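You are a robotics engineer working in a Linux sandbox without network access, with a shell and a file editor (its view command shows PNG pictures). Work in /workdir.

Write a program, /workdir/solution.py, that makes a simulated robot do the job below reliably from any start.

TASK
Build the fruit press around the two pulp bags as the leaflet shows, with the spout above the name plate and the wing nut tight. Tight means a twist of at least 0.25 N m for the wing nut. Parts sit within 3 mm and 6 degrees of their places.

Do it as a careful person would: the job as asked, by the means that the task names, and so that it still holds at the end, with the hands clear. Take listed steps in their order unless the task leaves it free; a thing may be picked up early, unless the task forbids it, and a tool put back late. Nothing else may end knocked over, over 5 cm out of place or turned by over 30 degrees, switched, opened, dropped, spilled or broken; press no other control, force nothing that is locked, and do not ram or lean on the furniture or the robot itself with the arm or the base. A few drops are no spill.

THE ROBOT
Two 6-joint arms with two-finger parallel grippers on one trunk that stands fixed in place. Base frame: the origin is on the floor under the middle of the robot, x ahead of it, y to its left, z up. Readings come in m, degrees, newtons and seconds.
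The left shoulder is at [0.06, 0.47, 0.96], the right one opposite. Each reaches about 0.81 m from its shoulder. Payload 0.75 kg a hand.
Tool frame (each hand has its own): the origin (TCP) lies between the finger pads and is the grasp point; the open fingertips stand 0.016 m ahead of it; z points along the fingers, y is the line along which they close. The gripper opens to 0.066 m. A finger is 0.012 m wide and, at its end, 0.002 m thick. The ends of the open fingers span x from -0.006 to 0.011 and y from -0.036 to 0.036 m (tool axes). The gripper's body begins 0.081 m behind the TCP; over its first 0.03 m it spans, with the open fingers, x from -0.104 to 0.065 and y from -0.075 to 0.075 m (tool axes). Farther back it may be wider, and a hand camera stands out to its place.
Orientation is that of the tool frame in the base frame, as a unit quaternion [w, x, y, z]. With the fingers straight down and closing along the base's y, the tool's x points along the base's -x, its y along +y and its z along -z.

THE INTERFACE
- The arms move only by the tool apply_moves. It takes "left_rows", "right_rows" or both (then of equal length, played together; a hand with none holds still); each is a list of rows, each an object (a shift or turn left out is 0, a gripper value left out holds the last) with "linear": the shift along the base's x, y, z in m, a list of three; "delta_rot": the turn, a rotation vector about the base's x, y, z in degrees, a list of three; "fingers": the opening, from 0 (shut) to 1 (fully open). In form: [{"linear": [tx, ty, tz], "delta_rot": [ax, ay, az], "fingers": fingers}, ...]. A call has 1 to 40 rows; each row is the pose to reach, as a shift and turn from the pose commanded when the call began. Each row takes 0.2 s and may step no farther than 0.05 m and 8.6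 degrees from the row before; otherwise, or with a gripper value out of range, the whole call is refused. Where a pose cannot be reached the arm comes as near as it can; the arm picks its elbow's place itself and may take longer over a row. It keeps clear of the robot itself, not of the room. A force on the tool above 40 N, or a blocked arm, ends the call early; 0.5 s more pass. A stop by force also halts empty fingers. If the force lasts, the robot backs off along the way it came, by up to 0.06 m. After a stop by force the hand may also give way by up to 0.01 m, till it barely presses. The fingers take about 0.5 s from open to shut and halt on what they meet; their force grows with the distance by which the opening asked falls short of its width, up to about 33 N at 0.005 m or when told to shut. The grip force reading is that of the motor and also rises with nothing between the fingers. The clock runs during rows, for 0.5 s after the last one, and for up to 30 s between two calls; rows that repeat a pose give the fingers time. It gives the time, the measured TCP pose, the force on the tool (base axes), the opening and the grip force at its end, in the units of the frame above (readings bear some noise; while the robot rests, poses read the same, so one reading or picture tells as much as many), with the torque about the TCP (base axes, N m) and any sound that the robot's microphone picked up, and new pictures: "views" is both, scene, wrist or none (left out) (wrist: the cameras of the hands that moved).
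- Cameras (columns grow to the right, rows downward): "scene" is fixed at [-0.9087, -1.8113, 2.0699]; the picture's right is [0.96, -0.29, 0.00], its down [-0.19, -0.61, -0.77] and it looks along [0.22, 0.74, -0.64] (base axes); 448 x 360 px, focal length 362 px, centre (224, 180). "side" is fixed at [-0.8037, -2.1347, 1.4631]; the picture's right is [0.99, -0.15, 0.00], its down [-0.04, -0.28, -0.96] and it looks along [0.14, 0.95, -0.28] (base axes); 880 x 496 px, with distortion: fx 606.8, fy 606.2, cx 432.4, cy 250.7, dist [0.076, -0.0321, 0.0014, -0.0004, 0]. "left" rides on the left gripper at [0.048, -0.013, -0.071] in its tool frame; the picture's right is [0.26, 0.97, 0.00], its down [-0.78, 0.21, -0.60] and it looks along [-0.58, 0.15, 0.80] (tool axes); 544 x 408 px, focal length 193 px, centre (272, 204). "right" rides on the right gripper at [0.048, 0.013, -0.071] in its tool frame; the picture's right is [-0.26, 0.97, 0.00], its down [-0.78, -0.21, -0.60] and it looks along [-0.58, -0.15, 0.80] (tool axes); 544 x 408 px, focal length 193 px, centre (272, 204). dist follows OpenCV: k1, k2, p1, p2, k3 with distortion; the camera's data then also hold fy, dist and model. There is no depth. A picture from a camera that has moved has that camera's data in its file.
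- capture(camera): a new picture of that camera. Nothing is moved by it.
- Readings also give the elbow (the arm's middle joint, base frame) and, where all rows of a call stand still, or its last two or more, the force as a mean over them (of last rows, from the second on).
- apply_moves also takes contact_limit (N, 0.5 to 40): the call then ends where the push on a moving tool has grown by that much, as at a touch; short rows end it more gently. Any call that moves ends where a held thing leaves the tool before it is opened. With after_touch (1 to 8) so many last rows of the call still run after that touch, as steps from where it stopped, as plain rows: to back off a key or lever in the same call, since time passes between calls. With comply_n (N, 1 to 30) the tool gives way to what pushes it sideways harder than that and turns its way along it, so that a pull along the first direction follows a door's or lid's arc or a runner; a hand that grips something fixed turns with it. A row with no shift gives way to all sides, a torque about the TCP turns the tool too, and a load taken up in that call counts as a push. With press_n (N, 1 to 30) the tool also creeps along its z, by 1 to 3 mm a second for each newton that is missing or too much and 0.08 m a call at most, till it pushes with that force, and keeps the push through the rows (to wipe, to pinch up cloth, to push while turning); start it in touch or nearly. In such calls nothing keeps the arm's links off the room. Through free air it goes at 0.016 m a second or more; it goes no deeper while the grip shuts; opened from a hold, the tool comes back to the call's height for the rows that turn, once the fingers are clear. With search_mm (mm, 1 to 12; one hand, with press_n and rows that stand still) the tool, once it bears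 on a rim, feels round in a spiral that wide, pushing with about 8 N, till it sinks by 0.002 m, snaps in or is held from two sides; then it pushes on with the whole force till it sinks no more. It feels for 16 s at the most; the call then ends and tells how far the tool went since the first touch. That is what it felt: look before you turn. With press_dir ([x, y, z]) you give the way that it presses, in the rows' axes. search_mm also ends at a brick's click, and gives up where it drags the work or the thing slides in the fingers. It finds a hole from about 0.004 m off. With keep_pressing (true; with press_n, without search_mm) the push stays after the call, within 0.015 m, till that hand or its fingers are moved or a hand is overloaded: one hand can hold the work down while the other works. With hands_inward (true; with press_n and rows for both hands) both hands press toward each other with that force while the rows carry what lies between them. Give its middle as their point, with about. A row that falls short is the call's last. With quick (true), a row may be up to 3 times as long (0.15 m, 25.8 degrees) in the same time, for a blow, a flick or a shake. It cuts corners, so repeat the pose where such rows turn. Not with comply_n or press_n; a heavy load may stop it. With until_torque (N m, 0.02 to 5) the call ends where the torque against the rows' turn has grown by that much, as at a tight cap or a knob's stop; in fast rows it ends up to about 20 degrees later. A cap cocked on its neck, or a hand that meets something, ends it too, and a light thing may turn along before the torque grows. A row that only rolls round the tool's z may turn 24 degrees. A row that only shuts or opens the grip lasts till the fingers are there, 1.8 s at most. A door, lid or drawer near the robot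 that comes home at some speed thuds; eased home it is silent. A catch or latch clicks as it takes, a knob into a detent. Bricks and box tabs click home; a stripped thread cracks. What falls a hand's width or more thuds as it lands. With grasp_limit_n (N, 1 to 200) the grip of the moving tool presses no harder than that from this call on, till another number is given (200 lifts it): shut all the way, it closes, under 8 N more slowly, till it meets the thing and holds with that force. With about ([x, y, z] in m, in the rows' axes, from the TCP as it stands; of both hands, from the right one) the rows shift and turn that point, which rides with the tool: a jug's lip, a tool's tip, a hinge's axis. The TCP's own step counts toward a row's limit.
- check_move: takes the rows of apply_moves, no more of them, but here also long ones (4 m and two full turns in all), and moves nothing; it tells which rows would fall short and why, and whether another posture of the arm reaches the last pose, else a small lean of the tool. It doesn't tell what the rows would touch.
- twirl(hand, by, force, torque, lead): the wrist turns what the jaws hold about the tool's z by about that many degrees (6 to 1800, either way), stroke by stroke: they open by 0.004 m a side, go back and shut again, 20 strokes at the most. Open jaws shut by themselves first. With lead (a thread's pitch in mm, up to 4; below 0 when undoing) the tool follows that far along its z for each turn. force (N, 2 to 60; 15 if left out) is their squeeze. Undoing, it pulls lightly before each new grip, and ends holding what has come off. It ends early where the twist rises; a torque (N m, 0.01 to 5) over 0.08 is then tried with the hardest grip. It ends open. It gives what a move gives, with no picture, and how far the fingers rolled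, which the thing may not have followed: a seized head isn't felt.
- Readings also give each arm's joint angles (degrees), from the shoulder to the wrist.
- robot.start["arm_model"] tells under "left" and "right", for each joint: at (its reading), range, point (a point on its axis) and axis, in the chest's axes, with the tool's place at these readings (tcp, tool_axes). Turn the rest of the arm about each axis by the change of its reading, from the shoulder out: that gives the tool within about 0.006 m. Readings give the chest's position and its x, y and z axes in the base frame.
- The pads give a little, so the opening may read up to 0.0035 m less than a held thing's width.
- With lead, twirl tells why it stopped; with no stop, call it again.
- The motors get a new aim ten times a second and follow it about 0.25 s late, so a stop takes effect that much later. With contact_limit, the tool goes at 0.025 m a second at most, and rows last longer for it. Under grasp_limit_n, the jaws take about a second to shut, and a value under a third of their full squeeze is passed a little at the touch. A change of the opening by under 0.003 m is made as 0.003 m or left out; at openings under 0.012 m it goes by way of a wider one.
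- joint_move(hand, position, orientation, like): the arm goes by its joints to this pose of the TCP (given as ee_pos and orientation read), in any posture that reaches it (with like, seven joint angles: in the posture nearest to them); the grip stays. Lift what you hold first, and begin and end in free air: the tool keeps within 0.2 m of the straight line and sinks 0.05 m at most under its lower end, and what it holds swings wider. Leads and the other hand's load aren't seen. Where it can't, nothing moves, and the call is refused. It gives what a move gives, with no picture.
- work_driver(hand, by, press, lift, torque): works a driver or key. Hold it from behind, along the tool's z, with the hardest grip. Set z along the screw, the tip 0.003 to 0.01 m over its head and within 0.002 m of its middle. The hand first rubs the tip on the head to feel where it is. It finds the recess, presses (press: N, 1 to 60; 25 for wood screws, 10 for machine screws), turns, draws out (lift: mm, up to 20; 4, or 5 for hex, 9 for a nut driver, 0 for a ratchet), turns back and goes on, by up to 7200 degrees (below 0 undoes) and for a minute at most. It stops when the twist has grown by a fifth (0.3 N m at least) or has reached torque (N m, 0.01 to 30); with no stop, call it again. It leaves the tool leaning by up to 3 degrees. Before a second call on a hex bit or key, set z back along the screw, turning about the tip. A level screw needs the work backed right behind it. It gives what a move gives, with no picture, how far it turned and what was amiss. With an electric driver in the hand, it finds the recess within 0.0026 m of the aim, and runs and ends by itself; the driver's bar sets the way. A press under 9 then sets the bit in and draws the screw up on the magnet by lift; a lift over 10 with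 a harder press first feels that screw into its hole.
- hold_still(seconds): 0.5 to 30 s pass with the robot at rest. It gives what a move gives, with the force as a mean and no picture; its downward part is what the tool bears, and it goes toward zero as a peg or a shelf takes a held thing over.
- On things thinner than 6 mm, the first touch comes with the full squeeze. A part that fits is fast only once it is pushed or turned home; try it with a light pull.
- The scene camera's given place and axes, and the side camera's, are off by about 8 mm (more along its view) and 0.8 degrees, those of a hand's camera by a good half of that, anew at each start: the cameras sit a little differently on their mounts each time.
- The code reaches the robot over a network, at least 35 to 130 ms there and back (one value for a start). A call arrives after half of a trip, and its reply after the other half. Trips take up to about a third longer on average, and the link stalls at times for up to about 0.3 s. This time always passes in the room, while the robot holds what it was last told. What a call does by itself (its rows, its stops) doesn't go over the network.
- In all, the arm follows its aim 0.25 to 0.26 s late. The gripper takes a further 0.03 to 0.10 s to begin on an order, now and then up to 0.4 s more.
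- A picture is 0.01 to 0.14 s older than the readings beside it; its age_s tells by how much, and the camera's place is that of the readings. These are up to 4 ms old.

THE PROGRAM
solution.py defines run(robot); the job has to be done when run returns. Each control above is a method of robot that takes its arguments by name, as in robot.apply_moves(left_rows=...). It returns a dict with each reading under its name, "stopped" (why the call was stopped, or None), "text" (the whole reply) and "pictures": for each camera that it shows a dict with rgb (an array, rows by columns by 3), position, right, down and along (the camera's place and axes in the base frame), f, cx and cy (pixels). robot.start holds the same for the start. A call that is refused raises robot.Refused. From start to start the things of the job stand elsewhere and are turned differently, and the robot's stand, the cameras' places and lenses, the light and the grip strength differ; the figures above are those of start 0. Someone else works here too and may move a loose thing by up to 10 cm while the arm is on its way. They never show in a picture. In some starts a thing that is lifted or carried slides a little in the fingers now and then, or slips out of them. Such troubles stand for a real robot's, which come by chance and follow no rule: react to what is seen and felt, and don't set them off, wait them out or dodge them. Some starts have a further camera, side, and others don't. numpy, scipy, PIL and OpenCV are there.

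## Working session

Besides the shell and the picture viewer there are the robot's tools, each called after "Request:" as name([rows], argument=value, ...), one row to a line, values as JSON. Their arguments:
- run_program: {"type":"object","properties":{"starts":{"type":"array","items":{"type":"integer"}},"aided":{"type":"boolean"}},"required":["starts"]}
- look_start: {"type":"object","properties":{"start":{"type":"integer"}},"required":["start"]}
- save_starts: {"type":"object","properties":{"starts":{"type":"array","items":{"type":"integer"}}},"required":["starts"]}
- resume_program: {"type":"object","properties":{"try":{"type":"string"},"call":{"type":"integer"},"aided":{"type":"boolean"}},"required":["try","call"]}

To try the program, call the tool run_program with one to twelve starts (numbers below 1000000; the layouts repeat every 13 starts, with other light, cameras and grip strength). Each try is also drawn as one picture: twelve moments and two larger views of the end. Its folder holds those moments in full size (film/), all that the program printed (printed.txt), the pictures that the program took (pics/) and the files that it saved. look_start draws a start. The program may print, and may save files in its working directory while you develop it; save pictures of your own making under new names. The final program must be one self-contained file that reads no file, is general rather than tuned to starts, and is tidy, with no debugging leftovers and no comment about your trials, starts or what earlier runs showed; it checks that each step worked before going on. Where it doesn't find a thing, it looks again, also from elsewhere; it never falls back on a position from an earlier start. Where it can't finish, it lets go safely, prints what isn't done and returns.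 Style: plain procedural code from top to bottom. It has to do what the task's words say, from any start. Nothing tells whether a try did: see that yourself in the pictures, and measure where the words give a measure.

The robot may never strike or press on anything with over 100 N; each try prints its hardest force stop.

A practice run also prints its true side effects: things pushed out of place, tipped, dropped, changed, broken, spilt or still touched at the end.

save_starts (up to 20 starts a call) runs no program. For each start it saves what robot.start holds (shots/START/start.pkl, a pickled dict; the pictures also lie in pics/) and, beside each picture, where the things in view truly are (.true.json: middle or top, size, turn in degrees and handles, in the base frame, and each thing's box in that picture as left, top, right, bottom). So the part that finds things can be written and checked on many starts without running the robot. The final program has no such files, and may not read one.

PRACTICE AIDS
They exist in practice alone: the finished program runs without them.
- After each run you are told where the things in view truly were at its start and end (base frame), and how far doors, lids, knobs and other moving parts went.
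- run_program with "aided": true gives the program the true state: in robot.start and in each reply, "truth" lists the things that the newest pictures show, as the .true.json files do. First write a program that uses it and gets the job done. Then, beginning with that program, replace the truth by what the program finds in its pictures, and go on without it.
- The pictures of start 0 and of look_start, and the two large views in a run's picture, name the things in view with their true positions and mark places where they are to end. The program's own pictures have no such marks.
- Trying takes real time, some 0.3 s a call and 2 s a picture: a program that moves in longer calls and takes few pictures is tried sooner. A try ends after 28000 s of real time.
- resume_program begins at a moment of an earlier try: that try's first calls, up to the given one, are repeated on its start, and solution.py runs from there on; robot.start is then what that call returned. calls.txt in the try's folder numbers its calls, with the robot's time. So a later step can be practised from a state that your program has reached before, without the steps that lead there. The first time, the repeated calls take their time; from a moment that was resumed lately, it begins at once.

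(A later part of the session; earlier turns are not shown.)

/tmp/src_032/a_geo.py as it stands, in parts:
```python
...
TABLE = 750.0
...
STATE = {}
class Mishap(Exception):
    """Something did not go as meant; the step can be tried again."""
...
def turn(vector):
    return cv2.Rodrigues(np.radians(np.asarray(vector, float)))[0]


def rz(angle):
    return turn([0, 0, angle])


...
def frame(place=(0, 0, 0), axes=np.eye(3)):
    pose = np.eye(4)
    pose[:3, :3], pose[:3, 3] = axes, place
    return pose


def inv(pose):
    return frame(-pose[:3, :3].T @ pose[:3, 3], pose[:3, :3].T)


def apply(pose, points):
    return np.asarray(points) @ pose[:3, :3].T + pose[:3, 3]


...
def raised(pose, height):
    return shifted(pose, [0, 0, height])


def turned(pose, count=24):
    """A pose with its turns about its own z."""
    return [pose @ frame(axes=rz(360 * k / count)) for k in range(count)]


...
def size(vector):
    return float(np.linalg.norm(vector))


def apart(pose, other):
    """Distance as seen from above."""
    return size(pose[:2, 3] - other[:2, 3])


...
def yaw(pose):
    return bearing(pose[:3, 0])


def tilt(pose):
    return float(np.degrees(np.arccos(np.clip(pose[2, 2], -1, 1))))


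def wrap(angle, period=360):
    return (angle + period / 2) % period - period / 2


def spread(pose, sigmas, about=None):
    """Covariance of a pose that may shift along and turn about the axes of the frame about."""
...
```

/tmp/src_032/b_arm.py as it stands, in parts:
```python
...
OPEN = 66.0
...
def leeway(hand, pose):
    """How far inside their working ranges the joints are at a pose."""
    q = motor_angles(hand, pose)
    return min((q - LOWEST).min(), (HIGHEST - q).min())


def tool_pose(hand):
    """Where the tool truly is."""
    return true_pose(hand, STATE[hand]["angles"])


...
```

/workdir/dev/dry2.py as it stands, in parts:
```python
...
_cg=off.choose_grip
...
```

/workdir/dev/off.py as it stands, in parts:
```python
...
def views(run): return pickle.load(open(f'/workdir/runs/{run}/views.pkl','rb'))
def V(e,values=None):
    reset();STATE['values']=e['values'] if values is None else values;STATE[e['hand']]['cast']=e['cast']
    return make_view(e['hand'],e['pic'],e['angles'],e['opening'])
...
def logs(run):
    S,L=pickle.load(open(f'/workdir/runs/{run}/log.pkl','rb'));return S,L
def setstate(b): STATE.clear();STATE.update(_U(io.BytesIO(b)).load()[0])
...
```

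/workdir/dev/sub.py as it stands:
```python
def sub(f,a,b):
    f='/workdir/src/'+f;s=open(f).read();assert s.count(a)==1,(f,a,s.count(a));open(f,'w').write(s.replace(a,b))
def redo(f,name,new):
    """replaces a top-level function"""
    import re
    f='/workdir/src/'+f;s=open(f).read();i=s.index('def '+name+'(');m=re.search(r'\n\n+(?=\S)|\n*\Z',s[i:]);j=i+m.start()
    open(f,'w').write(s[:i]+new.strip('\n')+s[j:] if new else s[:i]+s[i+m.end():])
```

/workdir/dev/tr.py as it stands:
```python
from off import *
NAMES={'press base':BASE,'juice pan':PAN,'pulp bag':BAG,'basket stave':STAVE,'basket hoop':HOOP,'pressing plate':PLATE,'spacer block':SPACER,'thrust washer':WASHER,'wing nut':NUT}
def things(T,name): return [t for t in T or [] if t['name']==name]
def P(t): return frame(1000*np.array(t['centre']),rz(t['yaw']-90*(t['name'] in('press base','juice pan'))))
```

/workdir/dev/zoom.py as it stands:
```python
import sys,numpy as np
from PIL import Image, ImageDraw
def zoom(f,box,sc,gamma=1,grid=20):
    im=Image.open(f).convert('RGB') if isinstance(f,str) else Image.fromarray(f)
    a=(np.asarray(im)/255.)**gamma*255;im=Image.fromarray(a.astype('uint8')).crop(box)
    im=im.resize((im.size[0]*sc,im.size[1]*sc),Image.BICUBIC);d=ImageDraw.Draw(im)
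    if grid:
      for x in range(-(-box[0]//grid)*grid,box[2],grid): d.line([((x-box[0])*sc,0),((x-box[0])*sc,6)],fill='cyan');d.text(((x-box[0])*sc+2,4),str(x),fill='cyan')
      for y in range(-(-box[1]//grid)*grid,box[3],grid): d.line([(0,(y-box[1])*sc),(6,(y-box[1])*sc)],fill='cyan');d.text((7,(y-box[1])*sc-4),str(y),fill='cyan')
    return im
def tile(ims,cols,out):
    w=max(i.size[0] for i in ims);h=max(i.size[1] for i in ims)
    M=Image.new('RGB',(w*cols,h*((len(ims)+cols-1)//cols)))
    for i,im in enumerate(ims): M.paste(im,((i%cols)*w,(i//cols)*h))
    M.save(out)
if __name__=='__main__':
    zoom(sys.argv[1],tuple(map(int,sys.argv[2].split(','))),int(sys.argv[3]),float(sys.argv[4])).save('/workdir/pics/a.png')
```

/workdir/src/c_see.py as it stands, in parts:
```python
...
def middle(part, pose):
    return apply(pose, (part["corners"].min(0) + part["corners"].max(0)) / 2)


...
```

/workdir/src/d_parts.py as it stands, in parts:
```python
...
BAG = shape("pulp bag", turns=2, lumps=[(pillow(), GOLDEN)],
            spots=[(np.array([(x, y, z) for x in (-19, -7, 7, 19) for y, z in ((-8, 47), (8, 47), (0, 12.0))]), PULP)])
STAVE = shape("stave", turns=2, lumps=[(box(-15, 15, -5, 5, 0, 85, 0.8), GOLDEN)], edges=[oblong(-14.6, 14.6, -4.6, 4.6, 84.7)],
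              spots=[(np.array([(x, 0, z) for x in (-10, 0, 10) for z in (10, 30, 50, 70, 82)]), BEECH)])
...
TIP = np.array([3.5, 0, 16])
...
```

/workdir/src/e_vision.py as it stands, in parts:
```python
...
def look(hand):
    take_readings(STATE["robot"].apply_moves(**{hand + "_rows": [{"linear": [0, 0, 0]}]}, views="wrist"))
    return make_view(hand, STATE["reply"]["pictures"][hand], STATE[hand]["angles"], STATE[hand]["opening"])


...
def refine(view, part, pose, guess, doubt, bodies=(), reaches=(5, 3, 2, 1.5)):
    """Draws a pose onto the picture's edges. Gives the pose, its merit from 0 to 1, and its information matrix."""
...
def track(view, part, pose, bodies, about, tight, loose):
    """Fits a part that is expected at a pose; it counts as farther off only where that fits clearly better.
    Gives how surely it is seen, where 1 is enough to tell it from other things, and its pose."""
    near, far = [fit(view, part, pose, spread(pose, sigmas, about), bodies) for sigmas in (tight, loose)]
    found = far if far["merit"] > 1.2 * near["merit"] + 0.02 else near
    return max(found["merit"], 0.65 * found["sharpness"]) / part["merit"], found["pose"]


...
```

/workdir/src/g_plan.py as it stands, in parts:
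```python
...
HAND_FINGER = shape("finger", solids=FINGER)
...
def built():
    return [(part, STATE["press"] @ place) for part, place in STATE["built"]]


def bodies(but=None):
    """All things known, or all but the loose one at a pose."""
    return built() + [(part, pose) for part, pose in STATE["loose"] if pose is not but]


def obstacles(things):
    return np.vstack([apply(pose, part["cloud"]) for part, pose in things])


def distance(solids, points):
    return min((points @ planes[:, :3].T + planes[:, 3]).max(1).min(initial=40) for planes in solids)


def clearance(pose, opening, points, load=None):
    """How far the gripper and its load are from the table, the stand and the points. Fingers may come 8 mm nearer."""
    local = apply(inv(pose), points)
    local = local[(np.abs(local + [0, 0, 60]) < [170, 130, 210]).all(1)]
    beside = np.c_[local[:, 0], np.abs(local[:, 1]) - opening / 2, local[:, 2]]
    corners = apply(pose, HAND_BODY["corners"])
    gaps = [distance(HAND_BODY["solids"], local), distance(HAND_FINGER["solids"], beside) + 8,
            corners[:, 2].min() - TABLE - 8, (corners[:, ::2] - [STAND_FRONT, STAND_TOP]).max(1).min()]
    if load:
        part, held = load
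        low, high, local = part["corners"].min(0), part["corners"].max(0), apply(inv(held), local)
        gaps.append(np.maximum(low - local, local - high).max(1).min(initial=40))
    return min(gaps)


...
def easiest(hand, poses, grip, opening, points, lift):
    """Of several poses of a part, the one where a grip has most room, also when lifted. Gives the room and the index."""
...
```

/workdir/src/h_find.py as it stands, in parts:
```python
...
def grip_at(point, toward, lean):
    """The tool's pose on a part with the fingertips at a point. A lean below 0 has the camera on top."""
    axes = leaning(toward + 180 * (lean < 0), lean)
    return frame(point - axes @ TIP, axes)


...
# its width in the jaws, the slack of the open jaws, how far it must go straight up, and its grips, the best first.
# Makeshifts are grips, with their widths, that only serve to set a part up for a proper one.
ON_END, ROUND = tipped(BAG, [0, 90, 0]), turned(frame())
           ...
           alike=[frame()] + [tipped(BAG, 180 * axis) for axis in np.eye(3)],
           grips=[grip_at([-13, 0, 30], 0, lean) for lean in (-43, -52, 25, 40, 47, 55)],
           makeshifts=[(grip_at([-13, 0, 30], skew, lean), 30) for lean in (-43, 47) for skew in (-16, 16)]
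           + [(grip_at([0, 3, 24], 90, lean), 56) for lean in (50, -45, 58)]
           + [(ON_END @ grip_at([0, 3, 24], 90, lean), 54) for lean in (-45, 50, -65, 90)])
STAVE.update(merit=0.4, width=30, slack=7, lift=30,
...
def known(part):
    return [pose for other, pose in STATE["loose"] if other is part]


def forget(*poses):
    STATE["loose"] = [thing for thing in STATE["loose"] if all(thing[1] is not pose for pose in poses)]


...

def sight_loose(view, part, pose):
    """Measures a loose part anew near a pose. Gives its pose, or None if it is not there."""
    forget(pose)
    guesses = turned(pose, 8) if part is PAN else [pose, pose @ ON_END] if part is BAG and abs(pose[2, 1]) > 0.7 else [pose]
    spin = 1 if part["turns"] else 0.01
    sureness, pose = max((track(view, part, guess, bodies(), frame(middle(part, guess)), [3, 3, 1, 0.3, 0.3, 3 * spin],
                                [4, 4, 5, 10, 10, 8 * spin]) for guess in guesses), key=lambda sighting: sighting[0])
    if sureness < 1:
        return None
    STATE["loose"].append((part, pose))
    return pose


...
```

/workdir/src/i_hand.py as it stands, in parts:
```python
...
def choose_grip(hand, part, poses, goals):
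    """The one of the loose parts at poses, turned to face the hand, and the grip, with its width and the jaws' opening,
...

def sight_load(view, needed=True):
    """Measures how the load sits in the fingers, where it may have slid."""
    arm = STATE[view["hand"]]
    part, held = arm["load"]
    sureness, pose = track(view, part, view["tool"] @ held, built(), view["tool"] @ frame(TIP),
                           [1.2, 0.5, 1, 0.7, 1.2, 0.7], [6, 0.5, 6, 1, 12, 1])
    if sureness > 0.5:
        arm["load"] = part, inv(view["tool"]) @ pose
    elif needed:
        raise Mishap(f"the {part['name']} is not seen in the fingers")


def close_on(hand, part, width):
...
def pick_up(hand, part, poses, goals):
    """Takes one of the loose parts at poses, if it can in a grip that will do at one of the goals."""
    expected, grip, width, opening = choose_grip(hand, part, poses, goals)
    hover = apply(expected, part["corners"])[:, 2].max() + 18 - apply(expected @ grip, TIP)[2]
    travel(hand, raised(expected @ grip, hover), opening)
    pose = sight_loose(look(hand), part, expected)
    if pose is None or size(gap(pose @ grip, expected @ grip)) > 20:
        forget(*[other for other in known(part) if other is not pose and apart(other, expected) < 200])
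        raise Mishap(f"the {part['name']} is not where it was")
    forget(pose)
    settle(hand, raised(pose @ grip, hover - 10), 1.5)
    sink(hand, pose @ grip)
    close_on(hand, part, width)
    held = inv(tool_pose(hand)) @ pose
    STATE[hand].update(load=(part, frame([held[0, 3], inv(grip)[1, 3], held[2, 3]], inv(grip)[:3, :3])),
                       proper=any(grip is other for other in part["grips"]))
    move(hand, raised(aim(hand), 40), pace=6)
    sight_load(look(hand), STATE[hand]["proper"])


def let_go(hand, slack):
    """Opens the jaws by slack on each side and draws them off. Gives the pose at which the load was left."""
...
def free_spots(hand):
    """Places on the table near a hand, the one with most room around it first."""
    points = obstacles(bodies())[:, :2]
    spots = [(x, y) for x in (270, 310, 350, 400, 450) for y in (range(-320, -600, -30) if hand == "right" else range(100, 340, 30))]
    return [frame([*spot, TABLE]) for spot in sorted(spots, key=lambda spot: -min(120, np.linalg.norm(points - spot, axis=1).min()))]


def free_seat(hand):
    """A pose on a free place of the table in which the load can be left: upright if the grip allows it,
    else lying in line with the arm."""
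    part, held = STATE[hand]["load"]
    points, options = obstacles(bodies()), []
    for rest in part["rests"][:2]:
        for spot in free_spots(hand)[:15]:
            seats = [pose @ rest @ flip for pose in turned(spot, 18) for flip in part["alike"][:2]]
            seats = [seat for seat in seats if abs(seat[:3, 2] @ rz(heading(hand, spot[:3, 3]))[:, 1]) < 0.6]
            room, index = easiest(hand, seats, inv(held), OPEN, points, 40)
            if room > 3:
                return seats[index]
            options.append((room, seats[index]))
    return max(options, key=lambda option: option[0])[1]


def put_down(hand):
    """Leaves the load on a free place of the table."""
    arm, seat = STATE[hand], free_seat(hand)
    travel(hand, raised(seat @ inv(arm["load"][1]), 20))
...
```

```bash
cd /workdir/dev; cat dry2.py; cat dry.py dry.sh; cat sub.py; cat > t4.py <<'E'
from off import *
S,L=logs('033_start41');setstate(S[771]);np.set_printoptions(precision=1)
pose=known(STAVE)[-1];print(pose[:3,3],pose[:3,2]);pts=obstacles(bodies(pose))
for g,w in STAVE['makeshifts']:
    print([ (round(leeway('right',pose@o@g)),round(clearance(pose@o@g,w+14,pts))) for o in STAVE['alike']])
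print([(p['name'],X[:2,3].astype(int)) for p,X in STATE['loose']])
print([s[:2,3] for s in free_spots('right')[:15]])
E
python t4.py
```

```text
"""dry.py layouts...: plans the whole job without the simulator"""
from off import *
import off,json,traceback
N={'press base':BASE,'juice pan':PAN,'pulp bag':BAG,'basket stave':STAVE,'basket hoop':HOOP,'pressing plate':PLATE,'spacer block':SPACER,'thrust washer':WASHER,'wing nut':NUT}
def layout(s):
    seen={}
    for f in glob.glob(f'/workdir/shots/{s}/pics/*.true.json'):
        d=json.load(open(f));d=d if isinstance(d,list) else next(v for v in d.values() if isinstance(v,list))
        for t in d:
            if t['name'] in N: seen[(t['name'],tuple(t['centre']))]=t
    out=[]
    for t in seen.values():
        p=N[t['name']];X=frame([*(1000*np.array(t['centre'][:2])),1000*t['foot_top_z'][0]],rz(t['yaw']-90*(p is BASE or p is PAN)))
        out.append((p,X@frame([-11.5,0,0]) if p is PAN else X))
    st=[X for p,X in out if p is STAVE];out.append((RACK,frame([*np.mean([X[:2,3] for X in st],0),TABLE],st[0][:3,:3])))
    for p,xy in ((WASHER,(400,-400)),(NUT,(440,-470))):
        if not any(q is p for q,_ in out): out.append((p,frame([*xy,TABLE],rz(20))))
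    return out
M={}
def fsend(hand,path,opening=None,gain=0,**o):
    arm=STATE[hand];f=sys._getframe(1);who=[]
    while f: who.append(f.f_code.co_name);f=f.f_back
    Q=np.array(path);M['rows']=M.get('rows',0)+len(path)+2.5
    M['lim']=min(M.get('lim',99),(Q-[-175,-104,2,-175,-105,-175]).min(),([175,70,178,175,126,175]-Q).min())
    M['sing']=min(M.get('sing',99),Q[:,4].min())
    P=[links(hand,q)[0] for q in path]
    M['step']=max([M.get('step',0)]+[size(gap(a,b)[3:]) for a,b in zip(P,P[1:])])
    if opening is not None: arm["opening"]=max(opening,M.get("w",12)-1.5)
    if 'travel' in who or 'park' in who or 'view_from_above' in who:
        pts=obstacles(bodies());M['clear']=min([M.get('clear',99)]+[clearance(p,arm['opening'],pts) for p in P[::2]])
    if M.get('clear',99)<M.get('c0',4): M['c0']=M['clear'];print('(',who[1:4],M['clear'].round(1),min(bodies(),key=lambda b:min(clearance(p,arm['opening'],obstacles([b])) for p in P))[0]['name'],np.argmin([clearance(p,arm['opening'],pts) for p in P]),len(P),end=') ')
    if who[1]=='haul': path[-1]=path[-1].copy();path[-1][0]=arm['angles'][0]+(path[-1][0]-arm['angles'][0])/4
    arm['aim']=arm['angles']=path[-1];STATE['reply']={'stopped':None,'time':0};return True
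_c=off.close_on
def fclose(hand,part,w): M["w"]=w;_c(hand,part,w)
off.close_on=fclose;off.send=fsend;off.look=lambda h:{"hand":h,"tool":tool_pose(h),"camera":tool_pose(h)@mount(h)}
off.fit=off.refine=lambda v,p,g,*a,**k:{'pose':g.copy(),'merit':.8,'sharpness':.8}
def fnote(*a):
    if a[0]=='room':
        if 'room' in M: print('regrip',end=' ')
        M['room']=a[1]
    if a[0]=='GRIP': print(f'{a[1]}x{a[2]-1}',end=' ')
    if a[0]=='MISHAP':
        fr=[f for f,_ in traceback.walk_tb(sys.exc_info()[2])];l=fr[-1].f_locals
        print('!!',a[1],[f.f_code.co_name for f in fr[-4:-1]],*([motor_angles(l['hand'],g).astype(int) for g in l['goals']] if 'goals' in l and 'start' in l else []),end=' ')
off.note=fnote;off.back_off=lambda r:None;off.TRIES=1

kind=sys.argv[1];rng=np.random.default_rng(1);res=[]
_cg=off.choose_grip
def cg(hand,part,*a):
    r=_cg(hand,part,*a);G=part['grips']+[g for g,_ in part['makeshifts']];M['seq']=M.get('seq',[])+[next(i for i,g in enumerate(G) if g is r[1])];return r
off.choose_grip=cg;off.note=lambda *a:None;off.search=lambda *a,**k:None
for k in range(int(sys.argv[2])):
    reset();L=layout(k%13);part=BAG if kind=='bag' else STAVE;h='left' if part is BAG else 'right'
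    mine=[X for p,X in L if p is part];X0=mine[rng.integers(len(mine))]
    STATE.update(loose=[t for t in L if t[0] not in(BASE,PAN) and t[1] is not X0 and apart(t[1],WORKPLACE)>130 and not(t[0] is STAVE and rng.random()<.6)] if 0 else [t for t in L if t[0] is not BASE and t[0] is not PAN and t[0] is not part and apart(t[1],WORKPLACE)>130],press=WORKPLACE.copy(),built=[(BASE,frame()),(PAN,frame([0,0,DECK]))],busy=h,brought=False)
    while 1:
        rest=part['rests'][3 if kind=='edge' else 1];c=X0[:2,3]+rng.normal(size=2)*(25 if part is BAG else 70)+[-30*(part is STAVE),0]
        X=frame([*c,TABLE],rz(rng.uniform(0,360)))@rest
        if min(distance(p['solids'],apply(inv(Y)@X,part['cloud'])) for p,Y in bodies())>1: break
    STATE['loose'].append((part,X))
    for g in HANDS: q=motor_angles(g,frame([380,SHOULDER[g][1],1030],DOWN));STATE[g].update(load=None,troubles=[],aim=q,angles=q,opening=66)
    M.clear();M['c0']=-9;d=f"d{size(c-SHOULDER[h][:2]):.0f} a{abs(wrap(bearing(X[:3,2])-heading(h,c),180)):.0f}"
    try:
        fetch(h,part,[SLOTS[k%8]] if part is STAVE else [frame([22.5*(-1)**k,0,48],rz(90))@o for o in BAG['alike']],16);res.append('-'.join(map(str,M['seq'])))
    except Mishap as m: res.append(f"[{d} {M.get('seq','')} {str(m)[:16]}]")
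print(kind,' '.join(res))
"""dry.py layouts...: plans the whole job without the simulator"""
from off import *
import off,json,traceback
N={'press base':BASE,'juice pan':PAN,'pulp bag':BAG,'basket stave':STAVE,'basket hoop':HOOP,'pressing plate':PLATE,'spacer block':SPACER,'thrust washer':WASHER,'wing nut':NUT}
def layout(s):
    seen={}
    for f in glob.glob(f'/workdir/shots/{s}/pics/*.true.json'):
        d=json.load(open(f));d=d if isinstance(d,list) else next(v for v in d.values() if isinstance(v,list))
        for t in d:
            if t['name'] in N: seen[(t['name'],tuple(t['centre']))]=t
    out=[]
    for t in seen.values():
        p=N[t['name']];X=frame([*(1000*np.array(t['centre'][:2])),1000*t['foot_top_z'][0]],rz(t['yaw']-90*(p is BASE or p is PAN)))
        out.append((p,X@frame([-11.5,0,0]) if p is PAN else X))
    st=[X for p,X in out if p is STAVE];out.append((RACK,frame([*np.mean([X[:2,3] for X in st],0),TABLE],st[0][:3,:3])))
    for p,xy in ((WASHER,(400,-400)),(NUT,(440,-470))):
        if not any(q is p for q,_ in out): out.append((p,frame([*xy,TABLE],rz(20))))
    return out
M={}
def fsend(hand,path,opening=None,gain=0,**o):
    arm=STATE[hand];f=sys._getframe(1);who=[]
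    while f: who.append(f.f_code.co_name);f=f.f_back
    Q=np.array(path);M['rows']=M.get('rows',0)+len(path)+2.5
    M['lim']=min(M.get('lim',99),(Q-[-175,-104,2,-175,-105,-175]).min(),([175,70,178,175,126,175]-Q).min())
    M['sing']=min(M.get('sing',99),Q[:,4].min())
    P=[links(hand,q)[0] for q in path]
    M['step']=max([M.get('step',0)]+[size(gap(a,b)[3:]) for a,b in zip(P,P[1:])])
    if opening is not None: arm["opening"]=max(opening,M.get("w",12)-1.5)
    if 'travel' in who or 'park' in who or 'view_from_above' in who:
        pts=obstacles(bodies());M['clear']=min([M.get('clear',99)]+[clearance(p,arm['opening'],pts) for p in P[::2]])
    if M.get('clear',99)<M.get('c0',4): M['c0']=M['clear'];print('(',who[1:4],M['clear'].round(1),min(bodies(),key=lambda b:min(clearance(p,arm['opening'],obstacles([b])) for p in P))[0]['name'],np.argmin([clearance(p,arm['opening'],pts) for p in P]),len(P),end=') ')
    if who[1]=='haul': path[-1]=path[-1].copy();path[-1][0]=arm['angles'][0]+(path[-1][0]-arm['angles'][0])/4
    arm['aim']=arm['angles']=path[-1];STATE['reply']={'stopped':None,'time':0};return True
_c=off.close_on
def fclose(hand,part,w): M["w"]=w;_c(hand,part,w)
off.close_on=fclose;off.send=fsend;off.look=lambda h:{"hand":h,"tool":tool_pose(h),"camera":tool_pose(h)@mount(h)}
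off.fit=off.refine=lambda v,p,g,*a,**k:{'pose':g.copy(),'merit':.8,'sharpness':.8}
def fnote(*a):
    if a[0]=='room':
        if 'room' in M: print('regrip',end=' ')
        M['room']=a[1]
    if a[0]=='GRIP': print(f'{a[1]}x{a[2]-1}',end=' ')
    if a[0]=='MISHAP':
        fr=[f for f,_ in traceback.walk_tb(sys.exc_info()[2])];l=fr[-1].f_locals
        print('!!',a[1],[f.f_code.co_name for f in fr[-4:-1]],*([motor_angles(l['hand'],g).astype(int) for g in l['goals']] if 'goals' in l and 'start' in l else []),end=' ')
off.note=fnote;off.back_off=lambda r:None;off.TRIES=1
for s in map(int,sys.argv[1:]):
    reset();L=layout(s);STATE.update(loose=[t for t in L if t[0] is not BASE],press=[X for p,X in L if p is BASE][0],built=[(BASE,frame())],busy='right',brought=False)
    for h in HANDS: q=motor_angles(h,frame([380,SHOULDER[h][1],1030],DOWN));STATE[h].update(load=None,troubles=[],aim=q,angles=q,opening=66)
    R=[];print(s,end=': ')
    for st in STEPS[1:-1]:
        M.clear()
        try: persist(*st[1:])
        except RuntimeError: print(st[0],end=' ');break
        R.append(dict(M))
    for k,f in (('room',min),('clear',min),('lim',min),('sing',min),('step',max)):
        c=[(r[k],STEPS[i+1][0]) for i,r in enumerate(R) if k in r]
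        if c: v,n=f(c);print(f'{k} {v:.1f} {n};',end=' ')
    print('t',int(sum(r.get('rows',0) for r in R)*.2))
#!/bin/bash
cd /workdir/dev; python dry.py 0 1 2 3 4 5 6 > /tmp/a 2>&1 & python dry.py 7 8 9 10 11 12 > /tmp/b 2>&1; wait; cat /tmp/a /tmp/b | tail -20
def sub(f,a,b):
    f='/workdir/src/'+f;s=open(f).read();assert s.count(a)==1,(f,a,s.count(a));open(f,'w').write(s.replace(a,b))
def redo(f,name,new):
    """replaces a top-level function"""
    import re
    f='/workdir/src/'+f;s=open(f).read();i=s.index('def '+name+'(');m=re.search(r'\n\n+(?=\S)|\n*\Z',s[i:]);j=i+m.start()
    open(f,'w').write(s[:i]+new.strip('\n')+s[j:] if new else s[:i]+s[i+m.end():])
[ 256.4 -360.   756.1] [ 0.3  0.9 -0. ]
[(4, -3), (-33, -228), (-2, -5), (-43, -228)]
[(33, -21), (-33, -228), (1, -4), (-44, -228)]
[(3, -22), (-30, -205), (-4, -8), (-37, -205)]
[(7, 13), (-45, -248), (6, 3), (-49, -248)]
[(40, -21), (-44, -245), (5, 2), (-50, -245)]
[(3, -77), (-17, -114), (5, -77), (-8, -77)]
[(4, -77), (-16, -114), (5, -77), (-7, -77)]
[(5, -100), (-6, -114), (4, -77), (-4, -77)]
[('hoop', array([417, 209])), ('spacer', array([ 462, -337])), ('washer', array([ 392, -375])), ('pressing plate', array([ 555, -594])), ('wing nut', array([ 420, -518])), ('rack', array([ 610, -370])), ('spacer', array([ 272, -469])), ('stave', array([ 256, -360]))]
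[array([ 310., -590.]), array([ 270., -590.]), array([ 350., -590.]), array([ 310., -560.]), array([ 350., -560.]), array([ 270., -560.]), array([ 450., -440.]), array([ 350., -500.]), array([ 350., -530.]), array([ 350., -440.]), array([ 350., -470.]), array([ 400., -590.]), array([ 350., -320.]), array([ 450., -590.]), array([ 450., -410.])]
```

```bash
cd /workdir/dev; cat > r11.py <<'E'
"""r11.py runs: slides of held things (truth in the tool frame between looks)"""
from tr import *
np.set_printoptions(precision=0)
TN={v['name']:k for k,v in NAMES.items()}
for run in sys.argv[1:]:
  S,L=logs(run);first=None
  for n in sorted(L):
    r=L[n];h=r['hand']
    if 'look' not in r['who'] and 'close_on' not in r['who']: continue
    setstate(S[n]);ld=STATE[h]['load']
    if not ld: first=None;continue
    T=things(r.get('truth'),TN[ld[0]['name']])
    if not T: continue
    Y=tool_pose(h)@ld[1];t=min(T,key=lambda t:size(P(t)[:3,3]-middle(ld[0],Y)));loc=apply(inv(tool_pose(h)),P(t)[:3,3])
    if 'close_on' in r['who'] or first is None: first=loc;G0=ld[1];continue
    d=loc-first
    if size(d)>5.5 or ('line_up' in r['who'] and 3<t['tilt']<170 and size(d)>2): print(run[-2:],n,ld[0]['name'],d,'true tilt',t['tilt'],'by first grip',round(tilt(tool_pose(h)@G0)),'belief',round(tilt(Y)),r['who'][-4]);first=loc
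E
python r11.py 032_start{20,21,22,23,25,27,28,30} | head -50
```

```text
20 142 pan [ 0. -6. -2.] true tilt 0 by first grip 0 belief 0 build_in
20 216 pulp bag [ 2.  8. -4.] true tilt 2 by first grip 2 belief 1 build_in
20 262 pulp bag [ 2.  8. -3.] true tilt 1 by first grip 1 belief 1 build_in
20 296 stave [  8. -13.  -3.] true tilt 1 by first grip 1 belief 0 build_in
20 341 stave [ 9. -9. -4.] true tilt 0 by first grip 0 belief 0 build_in
20 373 stave [  3. -14.  -3.] true tilt 1 by first grip 1 belief 1 build_in
20 419 stave [ 6. -5. -5.] true tilt 1 by first grip 1 belief 0 build_in
20 464 stave [  1. -13.  -1.] true tilt 0 by first grip 1 belief 1 build_in
20 508 stave [ 4. -3. -4.] true tilt 0 by first grip 0 belief 0 build_in
20 542 stave [-2. -9.  1.] true tilt 1 by first grip 1 belief 1 build_in
20 630 hoop [ 2.  1. -5.] true tilt 1 by first grip 1 belief 1 build_in
21 207 pulp bag [-5. -3. -1.] true tilt 5 by first grip 5 belief 1 build_in
21 217 pulp bag [ 1. -1.  2.] true tilt 7 by first grip 5 belief 0 build_in
21 243 pulp bag [-5. -3. -1.] true tilt 5 by first grip 5 belief 0 build_in
21 272 stave [14. -3. -7.] true tilt 0 by first grip 2 belief 0 build_in
21 320 stave [10.  1. -7.] true tilt 1 by first grip 2 belief 0 build_in
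21 365 stave [10. -8. -9.] true tilt 0 by first grip 2 belief 1 build_in
21 410 stave [ 4.  4. -5.] true tilt 0 by first grip 2 belief 0 build_in
21 450 stave [  9. -13.  -5.] true tilt 1 by first grip 1 belief 1 build_in
21 521 stave [  2. -11.  -3.] true tilt 1 by first grip 1 belief 0 build_in
21 565 stave [ 2. -7.  1.] true tilt 1 by first grip 1 belief 1 build_in
21 610 hoop [2. 8. 3.] true tilt 0 by first grip 1 belief 0 build_in
21 642 pressing plate [  1. -11.  -2.] true tilt 1 by first grip 0 belief 0 build_in
21 696 spacer [ 2. -5.  3.] true tilt 1 by first grip 1 belief 0 build_in
22 241 pulp bag [-6. -2.  1.] true tilt 1 by first grip 1 belief 0 build_in
22 283 pulp bag [-6. -3.  3.] true tilt 2 by first grip 0 belief 1 build_in
22 327 stave [-9. -7.  7.] true tilt 1 by first grip 1 belief 1 build_in
22 361 stave [3. 1. 7.] true tilt 1 by first grip 1 belief 1 fetch
22 382 stave [3. 0. 7.] true tilt 1 by first grip 0 belief 4 fetch
22 392 stave [ -4. -10.   4.] true tilt 1 by first grip 5 belief 0 build_in
22 448 stave [-8. -4.  7.] true tilt 1 by first grip 0 belief 1 build_in
22 489 stave [ -0. -10.   4.] true tilt 1 by first grip 1 belief 1 build_in
22 531 stave [-7.  1.  8.] true tilt 1 by first grip 0 belief 1 build_in
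22 568 stave [ 3. -4.  5.] true tilt 0 by first grip 0 belief 0 build_in
22 603 stave [-4.  3.  4.] true tilt 0 by first grip 0 belief 0 build_in
23 216 pulp bag [-2. -1. -3.] true tilt 4 by first grip 4 belief 1 build_in
23 275 stave [ 7. -7. -1.] true tilt 0 by first grip 1 belief 0 build_in
23 310 stave [ 7. -4. -2.] true tilt 0 by first grip 1 belief 1 build_in
23 340 stave [ 5. -8. -2.] true tilt 0 by first grip 1 belief 1 build_in
23 447 stave [ 3. -9. -1.] true tilt 1 by first grip 1 belief 1 build_in
23 521 stave [-1. -8.  0.] true tilt 1 by first grip 0 belief 1 build_in
23 596 hoop [3. 5. 1.] true tilt 5 by first grip 6 belief 1 build_in
25 222 pulp bag [ -1. -10.  -6.] true tilt 5 by first grip 6 belief 1 build_in
25 247 pulp bag [ 4.  9. -4.] true tilt 2 by first grip 2 belief 1 build_in
25 275 stave [11.  4.  1.] true tilt 2 by first grip 2 belief 1 build_in
25 281 stave [ 0. -1. -2.] true tilt 4 by first grip 0 belief 2 build_in
25 322 stave [ 8.  9. -3.] true tilt 1 by first grip 1 belief 0 build_in
25 366 stave [11. -2. -8.] true tilt 1 by first grip 1 belief 1 build_in
25 397 stave [ 3.  9. -4.] true tilt 1 by first grip 1 belief 0 build_in
25 435 stave [ 5. -6. -5.] true tilt 1 by first grip 1 belief 1 build_in
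```

```bash
cd /workdir/dev; sed -i "s/    if size(d)>5.5 or .*: print/    if abs(t['tilt']-tilt(tool_pose(h)@G0))>2.5 or size(gap(ld[1],G0)[:3])>5 and ld[0] is not BAG: print/; s/ld\[0\]\['name'\],d,/ld[0]['name'],gap(ld[1],G0),/; s/;first=loc$/;G0=ld[1]/" r11.py; python r11.py 032_start{20,21,22,23,25,27,28,30} | head -40
```

```text
20 621 hoop [ 6.  0. -2.  1. -1.  1.] true tilt 0 by first grip 0 belief 1 fetch
21 172 pan [-2.  0.  1.  0. -3. -0.] true tilt 3 by first grip 0 belief 2 build_in
22 297 pulp bag [-0. -0.  2. -1. -0. -2.] true tilt 3 by first grip 0 belief 1 build_in
22 361 stave [2. 0. 7. 0. 1. 0.] true tilt 1 by first grip 1 belief 1 fetch
22 392 stave [ 6.  0.  3. -0.  5. -0.] true tilt 1 by first grip 5 belief 0 build_in
23 587 hoop [ 6. -0.  5. -2.  6.  1.] true tilt 0 by first grip 0 belief 6 fetch
23 596 hoop [ 0.  0. -0. -0. -0.  0.] true tilt 5 by first grip 0 belief 1 build_in
25 150 pan [-2.  0.  0.  0. -3. -0.] true tilt 3 by first grip 0 belief 3 build_in
25 281 stave [-1. -3.  2.  2. -2. -1.] true tilt 4 by first grip 0 belief 2 build_in
28 204 pan [-3. -0.  1.  0. -5. -0.] true tilt 5 by first grip 0 belief 5 build_in
28 249 pulp bag [-22.  -4.   7.   4. -12.   6.] true tilt 6 by first grip 13 belief 2 build_in
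28 254 pulp bag [-0. -0. -0. -0. -0.  1.] true tilt 7 by first grip 0 belief 0 build_in
28 259 pulp bag [-0. -0. -1. -0. -0.  0.] true tilt 7 by first grip 0 belief 0 build_in
28 277 pulp bag [-1. -3.  0. -1. -0. -8.] true tilt 3 by first grip 0 belief 5 fetch
28 286 pulp bag [-0.  1.  1. -2.  0.  1.] true tilt 3 by first grip 0 belief 2 build_in
28 366 pulp bag [ 2. -1. -2.  4. -0.  6.] true tilt 1 by first grip 5 belief 5 fetch
28 373 pulp bag [-0.  0. -0. -1. -0.  0.] true tilt 4 by first grip 0 belief 1 build_in
28 378 pulp bag [-0.  0.  0. -0.  0.  1.] true tilt 3 by first grip 0 belief 1 build_in
28 380 pulp bag [-0.  0. -0.  0. -0.  1.] true tilt 4 by first grip 0 belief 0 build_in
28 695 hoop [ 5.  0. -3.  1.  0.  1.] true tilt 1 by first grip 1 belief 1 fetch
```

```bash
cd /workdir/dev; python - <<'E'
from sub import *
redo('i_hand.py','sight_load','''
def sight_load(view, needed=True):
    """Measures how the load sits in the fingers, where it may have slid. A bag's outline tells little of its tilt."""
    arm = STATE[view["hand"]]
    part, held = arm["load"]
    about, tight, loose = (held, [0.2, 0.2, 1.2], [0.2, 0.2, 3]) if part is BAG else (frame(TIP), [0.7, 1.2, 0.7], [1, 12, 1])
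    sureness, pose = track(view, part, view["tool"] @ held, built(), view["tool"] @ about, [1.2, 0.5, 1, *tight], [6, 0.5, 6, *loose])
    if sureness > 0.5:
        arm["load"] = part, inv(view["tool"]) @ pose
    elif needed:
        raise Mishap(f"the {part['name']} is not seen in the fingers")
''')
sub('h_find.py','''    forget(pose)
    guesses = turned(pose, 8)''','''    forget(pose)
    pose = levelled(part, pose)
    guesses = turned(pose, 8)''')
sub('h_find.py','''def sight_loose(view''','''def levelled(part, pose):
    """A pose that is nearly level, made quite so."""
    axis = max(np.vstack([pose[:3, :3].T, -pose[:3, :3].T]), key=lambda axis: axis[2])
    spin, centre = np.degrees(np.cross(axis, [0, 0, 1])), middle(part, pose)
    return frame(centre, turn(spin)) @ frame(-centre) @ pose if size(spin) < (15 if part is BAG else 5) else pose


def sight_loose(view''')
sub('g_plan.py','''    """How far the gripper and its load are from the table, the stand and the points. Fingers may come 8 mm nearer."""''','''    """How far the gripper and its load are from the table, the stand and the points. Fingers may come nearer, short of touching."""''')
sub('g_plan.py','''    beside = np.c_[local[:, 0], np.abs(local[:, 1]) - opening / 2, local[:, 2]]
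''','''    beside = distance(HAND_FINGER["solids"], np.c_[local[:, 0], np.abs(local[:, 1]) - opening / 2, local[:, 2]])
''')
sub('g_plan.py','''distance(HAND_FINGER["solids"], beside) + 8,''','''beside + 8, 5 * beside + 2,''')
sub('h_find.py','''grips=[grip_at([-13, 0, 30], 0, lean) for lean in (-43, -52, 25, 40, 47, 55)],
           makeshifts=[(grip_at([-13, 0, 30], skew, lean), 30) for lean in (-43, 47) for skew in (-16, 16)]
           + [(grip_at([0, 3, 24], 90, lean), 56) for lean in (50, -45, 58)]
''','''grips=[grip_at([-13, 0, 30], 0, lean) for lean in (-43, -52, 25, 40, 47, 55)] + [grip_at([-21, 0, 28], 0, -43)],
           makeshifts=[(grip_at([0, 3, 24], 90, lean), 56) for lean in (50, -45, 58)]
           + [(grip_at([-13, 0, 30], skew, lean), 30) for lean in (-43, 47) for skew in (-16, 16)]
''')
sub('h_find.py','''# Makeshifts are grips, with their widths, that only serve to set a part up for a proper one.''','''# Makeshifts are grips, with their widths, that only serve to set a part up for a proper one; the first stands it up.''')
redo('i_hand.py','free_seat','''
def free_seat(hand):
    """A pose on a free place of the table in which the load can be left and then be gripped better:
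    upright if the present grip allows it, else lying."""
    def room(seat, better):
        now = easiest(hand, [seat], inv(held), OPEN, points, 40)[0]
        return now if now < 0 else np.clip(easiest(hand, [seat @ other for other in part["alike"][:4]], better, OPEN, points, 40)[0], 0, now)

    part, held = STATE[hand]["load"]
    points, options = obstacles(bodies()), []
    for rest, better in zip(part["rests"][:2], part["grips"][:1] + [grip for grip, _ in part.get("makeshifts", ())]):
        for spot in free_spots(hand)[:25]:
            seats = [pose @ rest @ flip for pose in turned(spot, 18) for flip in part["alike"][:2]]
            options += [(room(seat, better), seat) for seat in seats]
            ease, seat = max(options, key=lambda option: option[0])
            if ease > 3:
                return seat
    return seat
''')
E
cat > r12.py <<'E'
"""r12.py runs: replays sight_load of bags with the present code; error against truth at the last line_up look"""
from tr import *
import off
np.set_printoptions(precision=1);E=[]
for run in sys.argv[1:]:
  S,L=logs(run);W={e['call']:e for e in views(run)};ld=None
  for n in sorted(L):
    r=L[n];h=r['hand']
    if 'close_on' in r['who']:
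        setstate(S[n]);ld=STATE[h]['load'];ld=ld if ld and ld[0] is BAG else None
    if ld and 'let_go' in r['who'] and out: print(run[-2:],n,*out);E.append(np.r_[out[1],out[3]]);ld=None
    if not ld or n not in W or h!='left': continue
    v=V(W[n]);setstate(S[n]);old=STATE[h]['load'];out=None
    if not old: ld=None;continue
    STATE[h]['load']=ld
    try: sight_load(v)
    except Mishap: print('unseen')
    ld=STATE[h]['load']
    if 'line_up' in r['who']:
        T=things(r['truth'],'pulp bag');t=min(T,key=lambda t:size(P(t)[:3,3]-tool_pose(h)[:3,3]));B=P(things(r['truth'],'press base')[0]);B[2,3]=TABLE;X=inv(B)@P(t)
        def err(l): Y=inv(STATE['press'])@tool_pose(h)@l[1];return np.r_[middle(BAG,Y)-X[:3,3],wrap(yaw(Y)-yaw(X),180)]
        Y=tool_pose(h)@ld[1];m=refine(v,BAG,Y,Y,spread(Y,[.1]*6),built())['merit']
        out=('old',err(old),'new',err(ld),'tilt',t['tilt'],round(tilt(tool_pose(h)@ld[1])),f'm {m:.2f}')
print(np.mean(E,0),np.std(E,0))
E
python r12.py 032_start{20,21,22,23,25,27,28,30}
```

```text
20 235 old [ 0.7  0.5 -0.8  3.1] new [ 0.9  0.3 -0.4  2.4] tilt 3 2 m 0.53
20 269 old [ 1.2  0.8 -0.5  2.2] new [ 1.4  0.7 -0.4  1.6] tilt 2 2 m 0.50
21 221 old [-0.8 -2.1  0.7  3.2] new [ 0.1 -1.9  0.7  2.4] tilt 7 5 m 0.44
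21 246 old [-0.4 -0.9  0.1  2.4] new [ 0.6 -0.8  0.2  1.5] tilt 5 5 m 0.47
22 258 old [-0.2 -0.5 -0.9  6. ] new [ 0.2 -1.7 -0.3  2.6] tilt 2 2 m 0.28
22 301 old [-0.5  1.  -0.3  3.8] new [ 0.1 -0.3  0.3  2.7] tilt 3 0 m 0.32
23 220 old [-0.  -0.5 -0.2  0.8] new [ 1.  -0.4 -0.4  1.3] tilt 4 4 m 0.38
23 250 old [ 1.   0.1 -0.4  2.5] new [ 1.4  0.  -0.3  1.3] tilt 2 2 m 0.42
25 226 old [-1.2  0.4 -0.6  1.2] new [-0.4 -2.6  2.1  0.2] tilt 5 6 m 0.45
25 250 old [ 0.6 -0.9 -0.1 -1.9] new [ 0.5 -1.  -0.  -0.9] tilt 2 2 m 0.49
28 263 old [ 0.2  1.2 -1.2 -1.3] new [ 0.5 -1.   1.4  1. ] tilt 7 14 m 0.39
28 305 old [  3.5   0.9  -1.4 -10.5] new [  5.4   1.2  -1.6 -15.6] tilt 1 3 m 0.31
28 343 old [-1.2  1.2 -0.5  1.1] new [-0.3  1.3 -0.8 -0.7] tilt 8 8 m 0.46
28 384 old [ 0.7 -0.7  0.4  6.2] new [-2.4  1.1 -1.8 12.7] tilt 4 2 m 0.31
30 251 old [ 0.4  0.2 -1.1  2.1] new [ 0.5  0.3 -0.8  1.3] tilt 3 2 m 0.55
[ 0.3  0.  -0.4  1.4  0.6 -0.3 -0.1  0.9] [1.1 0.9 0.6 3.8 1.5 1.2 1.  5.3]
```

```bash
cd /workdir/dev; python - <<'E'
from sub import *
sub('i_hand.py','[0.2, 0.2, 3]) if','[0.2, 0.2, 8]) if')
sub('i_hand.py','''proper=any(grip is other for other in part["grips"]))''','''proper=any(grip is other for other in part["grips"]) and (part is not BAG or tilt(pose) < 4))''')
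E
python r12.py 032_start{22,28} ; ./dry.sh | cut -c1-250
```

```text
22 258 old [-0.2 -0.5 -0.9  6. ] new [ 0.2 -1.7 -0.3  2.6] tilt 2 2 m 0.28
22 301 old [-0.5  1.  -0.3  3.8] new [ 0.1 -0.3  0.3  2.7] tilt 3 0 m 0.32
28 263 old [ 0.2  1.2 -1.2 -1.3] new [ 0.3 -1.   1.3  0.1] tilt 7 14 m 0.39
28 305 old [  3.5   0.9  -1.4 -10.5] new [  3.6   0.7  -1.4 -10.4] tilt 1 2 m 0.36
28 343 old [-1.2  1.2 -0.5  1.1] new [-0.5 -2.9  3.1 -0.1] tilt 8 8 m 0.47
28 384 old [ 0.7 -0.7  0.4  6.2] new [-2.4  1.1 -1.8 12.7] tilt 4 2 m 0.31
[ 0.4  0.5 -0.6  0.9  0.2 -0.7  0.2  1.3] [1.5 0.8 0.6 5.7 1.8 1.4 1.7 6.8]
0: s255x2 k270x3 k180x6 k180x2 room 4.1 pulp bag; clear 9.2 pulp bag; lim 5.9 stave; sing 20.6 stave; step 6.3 stave; t 1243
1: s255x2 k270x6 k270x4 room 4.8 hoop; clear 11.4 stave; lim 5.9 stave; sing 19.6 pulp bag; step 7.1 stave; t 1217
2: s255x2 k270x6 k180x3 regrip room 2.6 stave; clear 12.0 pulp bag; lim 5.9 stave; sing 18.0 stave; step 6.9 pulp bag; t 1228
3: s240x2 k270x6 k270x2 k180x4 regrip room 2.6 stave; clear 12.0 pulp bag; lim 5.9 stave; sing 15.9 stave; step 6.9 pulp bag; t 1270
4: s255x2 k270x6 k270x2 room 4.8 hoop; clear 9.2 base; lim 5.9 stave; sing 17.9 stave; step 6.6 pulp bag; t 1174
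5: k270x6 k270x4 room 4.8 hoop; clear 12.2 pulp bag; lim 5.9 stave; sing 19.0 pulp bag; step 6.7 pulp bag; t 1194
6: s255x2 k270x6 k270x3 room 4.8 hoop; clear 10.7 stave; lim 5.9 stave; sing 16.5 stave; step 6.7 hoop; t 1185
7: k270x6 k270x2 room 4.8 hoop; clear 12.2 pulp bag; lim 5.9 stave; sing 18.4 stave; step 6.7 pulp bag; t 1144
8: s255x2 k270x6 room 4.8 hoop; clear 12.1 pulp bag; lim 5.9 stave; sing 20.1 stave; step 6.8 hoop; t 1129
9: k270x6 k270x5 room 4.8 hoop; clear 9.0 pulp bag; lim 5.0 base; sing 16.3 stave; step 6.6 stave; t 1169
10: k270x6 k270x2 room 4.8 hoop; clear 12.2 pulp bag; lim 5.9 stave; sing 17.8 pulp bag; step 6.8 stave; t 1149
11: s215x2 s255x2 k270x6 k180x4 room 2.6 stave; clear 12.0 pulp bag; lim 4.3 pan; sing 16.3 base; step 6.9 pulp bag; t 1242
12: k270x6 k270x2 room 4.8 hoop; clear 8.9 pulp bag; lim 5.9 stave; sing 19.5 stave; step 6.7 hoop; t 1124
```

```bash
cd /workdir/dev; sed -i "s/if 'room' in M: print('regrip',end=' ')/if 'room' in M: print('regrip',len(STATE['built']),round(M['room'],1),end=' ')/" dry.py; python dry.py 2 3 | cut -c1-200; cp ../src/g_plan.py /tmp/g.py; sed -i 's/ 5 \* beside + 2,//' ../src/g_plan.py; python dry.py 2 3 | cut -c1-200; cp /tmp/g.py ../src/g_plan.py; python - <<'E'
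from off import *
W=views('032_start28');print([(i,e['call'],e['who']) for i,e in enumerate(W) if 264<e['call']<390])
E
```

```text
2: s255x2 k270x6 k180x3 regrip 3 1.6 room 2.6 stave; clear 12.0 pulp bag; lim 5.9 stave; sing 18.0 stave; step 6.9 pulp bag; t 1228
3: s240x2 k270x6 k270x2 k180x4 regrip 3 2.5 room 2.6 stave; clear 12.0 pulp bag; lim 5.9 stave; sing 15.9 stave; step 6.9 pulp bag; t 1270
2: s255x2 k270x6 k180x3 regrip 3 3.4 room 3.8 stave; clear 12.0 pulp bag; lim 5.9 stave; sing 18.0 stave; step 6.9 pulp bag; t 1225
3: s240x2 k270x6 k270x2 k180x4 regrip 3 3.5 room 3.8 stave; clear 12.0 pulp bag; lim 5.9 stave; sing 15.9 stave; step 6.9 pulp bag; t 1267
[(50, 265, 'check_seat'), (51, 268, 'pick_up'), (52, 277, 'pick_up'), (53, 286, 'line_up'), (54, 291, 'line_up'), (55, 296, 'line_up'), (56, 301, 'line_up'), (57, 307, 'check_seat'), (58, 311, 'close_view'), (59, 316, 'view_from_above'), (60, 319, 'pick_up'), (61, 329, 'pick_up'), (62, 334, 'line_up'), (63, 339, 'line_up'), (64, 345, 'check_seat'), (65, 349, 'close_view'), (66, 354, 'view_from_above'), (67, 356, 'pick_up'), (68, 366, 'pick_up'), (69, 373, 'line_up'), (70, 378, 'line_up'), (71, 380, 'line_up'), (72, 386, 'check_seat')]
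```

```bash
cd /workdir/dev; python - <<'E'
s=open('dry.py').read()
if 'def cg(' not in s:
    s=s.replace("for s in map(int,sys.argv[1:]):","""_cg=off.choose_grip
def cg(hand,part,*a):
    r=_cg(hand,part,*a);G=part['grips']+[g for g,_ in part.get('makeshifts',())];i=next(i for i,g in enumerate(G) if g is r[1])
    if part is BAG or i>=len(part['grips']): print(f"{part['name'][:1]}{i}/{r[3]:.0f}",end=' ')
    return r
off.choose_grip=cg
for s in map(int,sys.argv[1:]):""");open('dry.py','w').write(s)
E
./dry.sh | cut -c1-70; nproc; (time python dry2.py bag 20) 2>&1 | head -3 & python dry2.py flat 30 ; wait
```

```text
0: s255x2 k270x3 k180x6 k180x2 p2/47 p2/47 room 4.1 pulp bag; clear 9.
1: s255x2 k270x6 k270x4 p0/47 p2/47 room 4.8 hoop; clear 11.4 stave; l
2: s255x2 k270x6 k180x3 p1/47 p12/48 p0/47 regrip 3 1.6 room 2.6 stave
3: s240x2 k270x6 k270x2 k180x4 p1/47 p10/48 p0/47 regrip 3 2.5 room 2.
4: s255x2 k270x6 k270x2 p0/47 p2/47 room 4.8 hoop; clear 9.2 base; lim
5: k270x6 k270x4 p0/47 p0/47 room 4.8 hoop; clear 12.2 pulp bag; lim 5
6: s255x2 k270x6 k270x3 p0/47 p0/47 room 4.8 hoop; clear 10.7 stave; l
7: k270x6 k270x2 p0/47 p0/47 room 4.8 hoop; clear 12.2 pulp bag; lim 5
8: s255x2 k270x6 p0/47 p2/47 room 4.8 hoop; clear 12.1 pulp bag; lim 5
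9: k270x6 k270x5 p2/47 p2/47 room 4.8 hoop; clear 9.0 pulp bag; lim 5.
10: k270x6 k270x2 p0/47 p0/47 room 4.8 hoop; clear 12.2 pulp bag; lim 
11: s215x2 s255x2 k270x6 k180x4 p1/47 p0/47 room 2.6 stave; clear 12.0
12: k270x6 k270x2 p2/47 p2/47 room 4.8 hoop; clear 8.9 pulp bag; lim 5
2
flat 5-0 [d709 a50  there is no room] 4-0 4-0 4-0 6-0 4-0 5-0 [d508 a11  there is no room] 4-0 7-4-0 [d671 a71  there is no room] 6-0 5-0 5-0 7-4-0 5-0 7-4-0 [d556 a62  there is no room] 7-4-0 7-4-0 7-4-0 4-0 4-0 [d706 a70  there is no room] [d659 a14  there is no room] [d564 a43  there is no room] 5-0 4-0 [d630 a76  there is no room]
bag 16-7-0 7-1 [d728 a34  there is no room] [d734 a39  there is no room] 14-7-0 7-1 16-7-0 7-1 7-0 7-1 7-0 8-1 7-0 7-1 7-0 14-7-1 8-0 9-7-1 7-0 7-1

real	0m12.924s
```

```bash
cd /workdir/dev; python - <<'E'
from sub import *
sub('g_plan.py','beside + 8, 5 * beside + 2,','beside + 8, max(2.5, 5 * beside + 2),')
sub('g_plan.py','Fingers may come nearer, short of touching.','Fingers may come nearer.')
sub('i_hand.py','''proper=any(grip is other for other in part["grips"]) and (part is not BAG or tilt(pose) < 4))''','''proper=any(grip is other for other in part["grips"]))''')
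sub('i_hand.py','''    sight_load(look(hand), STATE[hand]["proper"])
''','''    sight_load(look(hand), STATE[hand]["proper"])
    if part is BAG and (tilt(pose) > 4 or size((grip @ STATE[hand]["load"][1])[:3, 3]) > 7):
        STATE[hand]["proper"] = False       # a bag that is not held level rocks off its place when let go
''')
E
python dry2.py bag 20 & python dry2.py flat 30 ; wait; ./dry.sh | cut -c1-70 | grep -E '!|\(|Err|regrip'; cat > t5.py <<'E'
from off import *
for run,n in (('033_start37',362),('033_start27',391),('033_start27',441)):
    S,L=logs(run);setstate(S[n])
    goals=[STATE['press']@frame([-22.5,0,48],rz(90))@o for o in BAG['alike']]
    P=[levelled(BAG,p) for p in known(BAG) if apart(p,STATE['press'])<95];STATE['loose']=[(BAG,P[0])]
    r=choose_grip('left',BAG,P,goals);G=BAG['grips']+[g for g,_ in BAG['makeshifts']]
    print(middle(BAG,inv(STATE['press'])@r[0]),[i for i,g in enumerate(G) if g is r[1]],r[2:],clearance(r[0]@r[1],r[3],obstacles(built())),min(clearance(raised(r[0]@r[1],z),r[3],obstacles(built())) for z in range(0,150,10)))
E
python t5.py
```

```text
bag 16-7-0 7-1 [d728 a34  there is no room] [d734 a39  there is no room] 14-7-0 7-1 16-7-0 7-1 7-0 7-1 7-0 8-1 7-0 7-1 7-0 14-7-1 8-0 9-7-1 7-0 7-1
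flat 5-0 [d709 a50  there is no room] 4-0 4-0 4-0 4-0 4-0 5-0 7-4-0 4-0 7-4-0 [d671 a71  there is no room] 6-0 5-0 5-0 7-4-0 5-0 7-4-0 4-0 7-4-0 7-4-0 5-0 4-0 4-0 [d706 a70  there is no room] 4-0 4-0 5-0 4-0 [d630 a76  there is no room]
2: s255x2 k270x6 k180x3 p1/47 p12/48 p0/47 regrip 3 1.6 room 2.6 stave
3: s240x2 k270x6 k270x2 k180x4 p1/47 p10/48 p0/47 regrip 3 2.5 room 2.
[-22.04   8.26  76.61] [6] (29, 47) 10.972355791802011 10.972355791802011
[-25.26  10.92  78.83] [6] (29, 47) 8.90896956967265 4.7531384361134315
[-20.48   3.08  80.42] [6] (29, 47) 16.169992328888497 14.857901709233033
```

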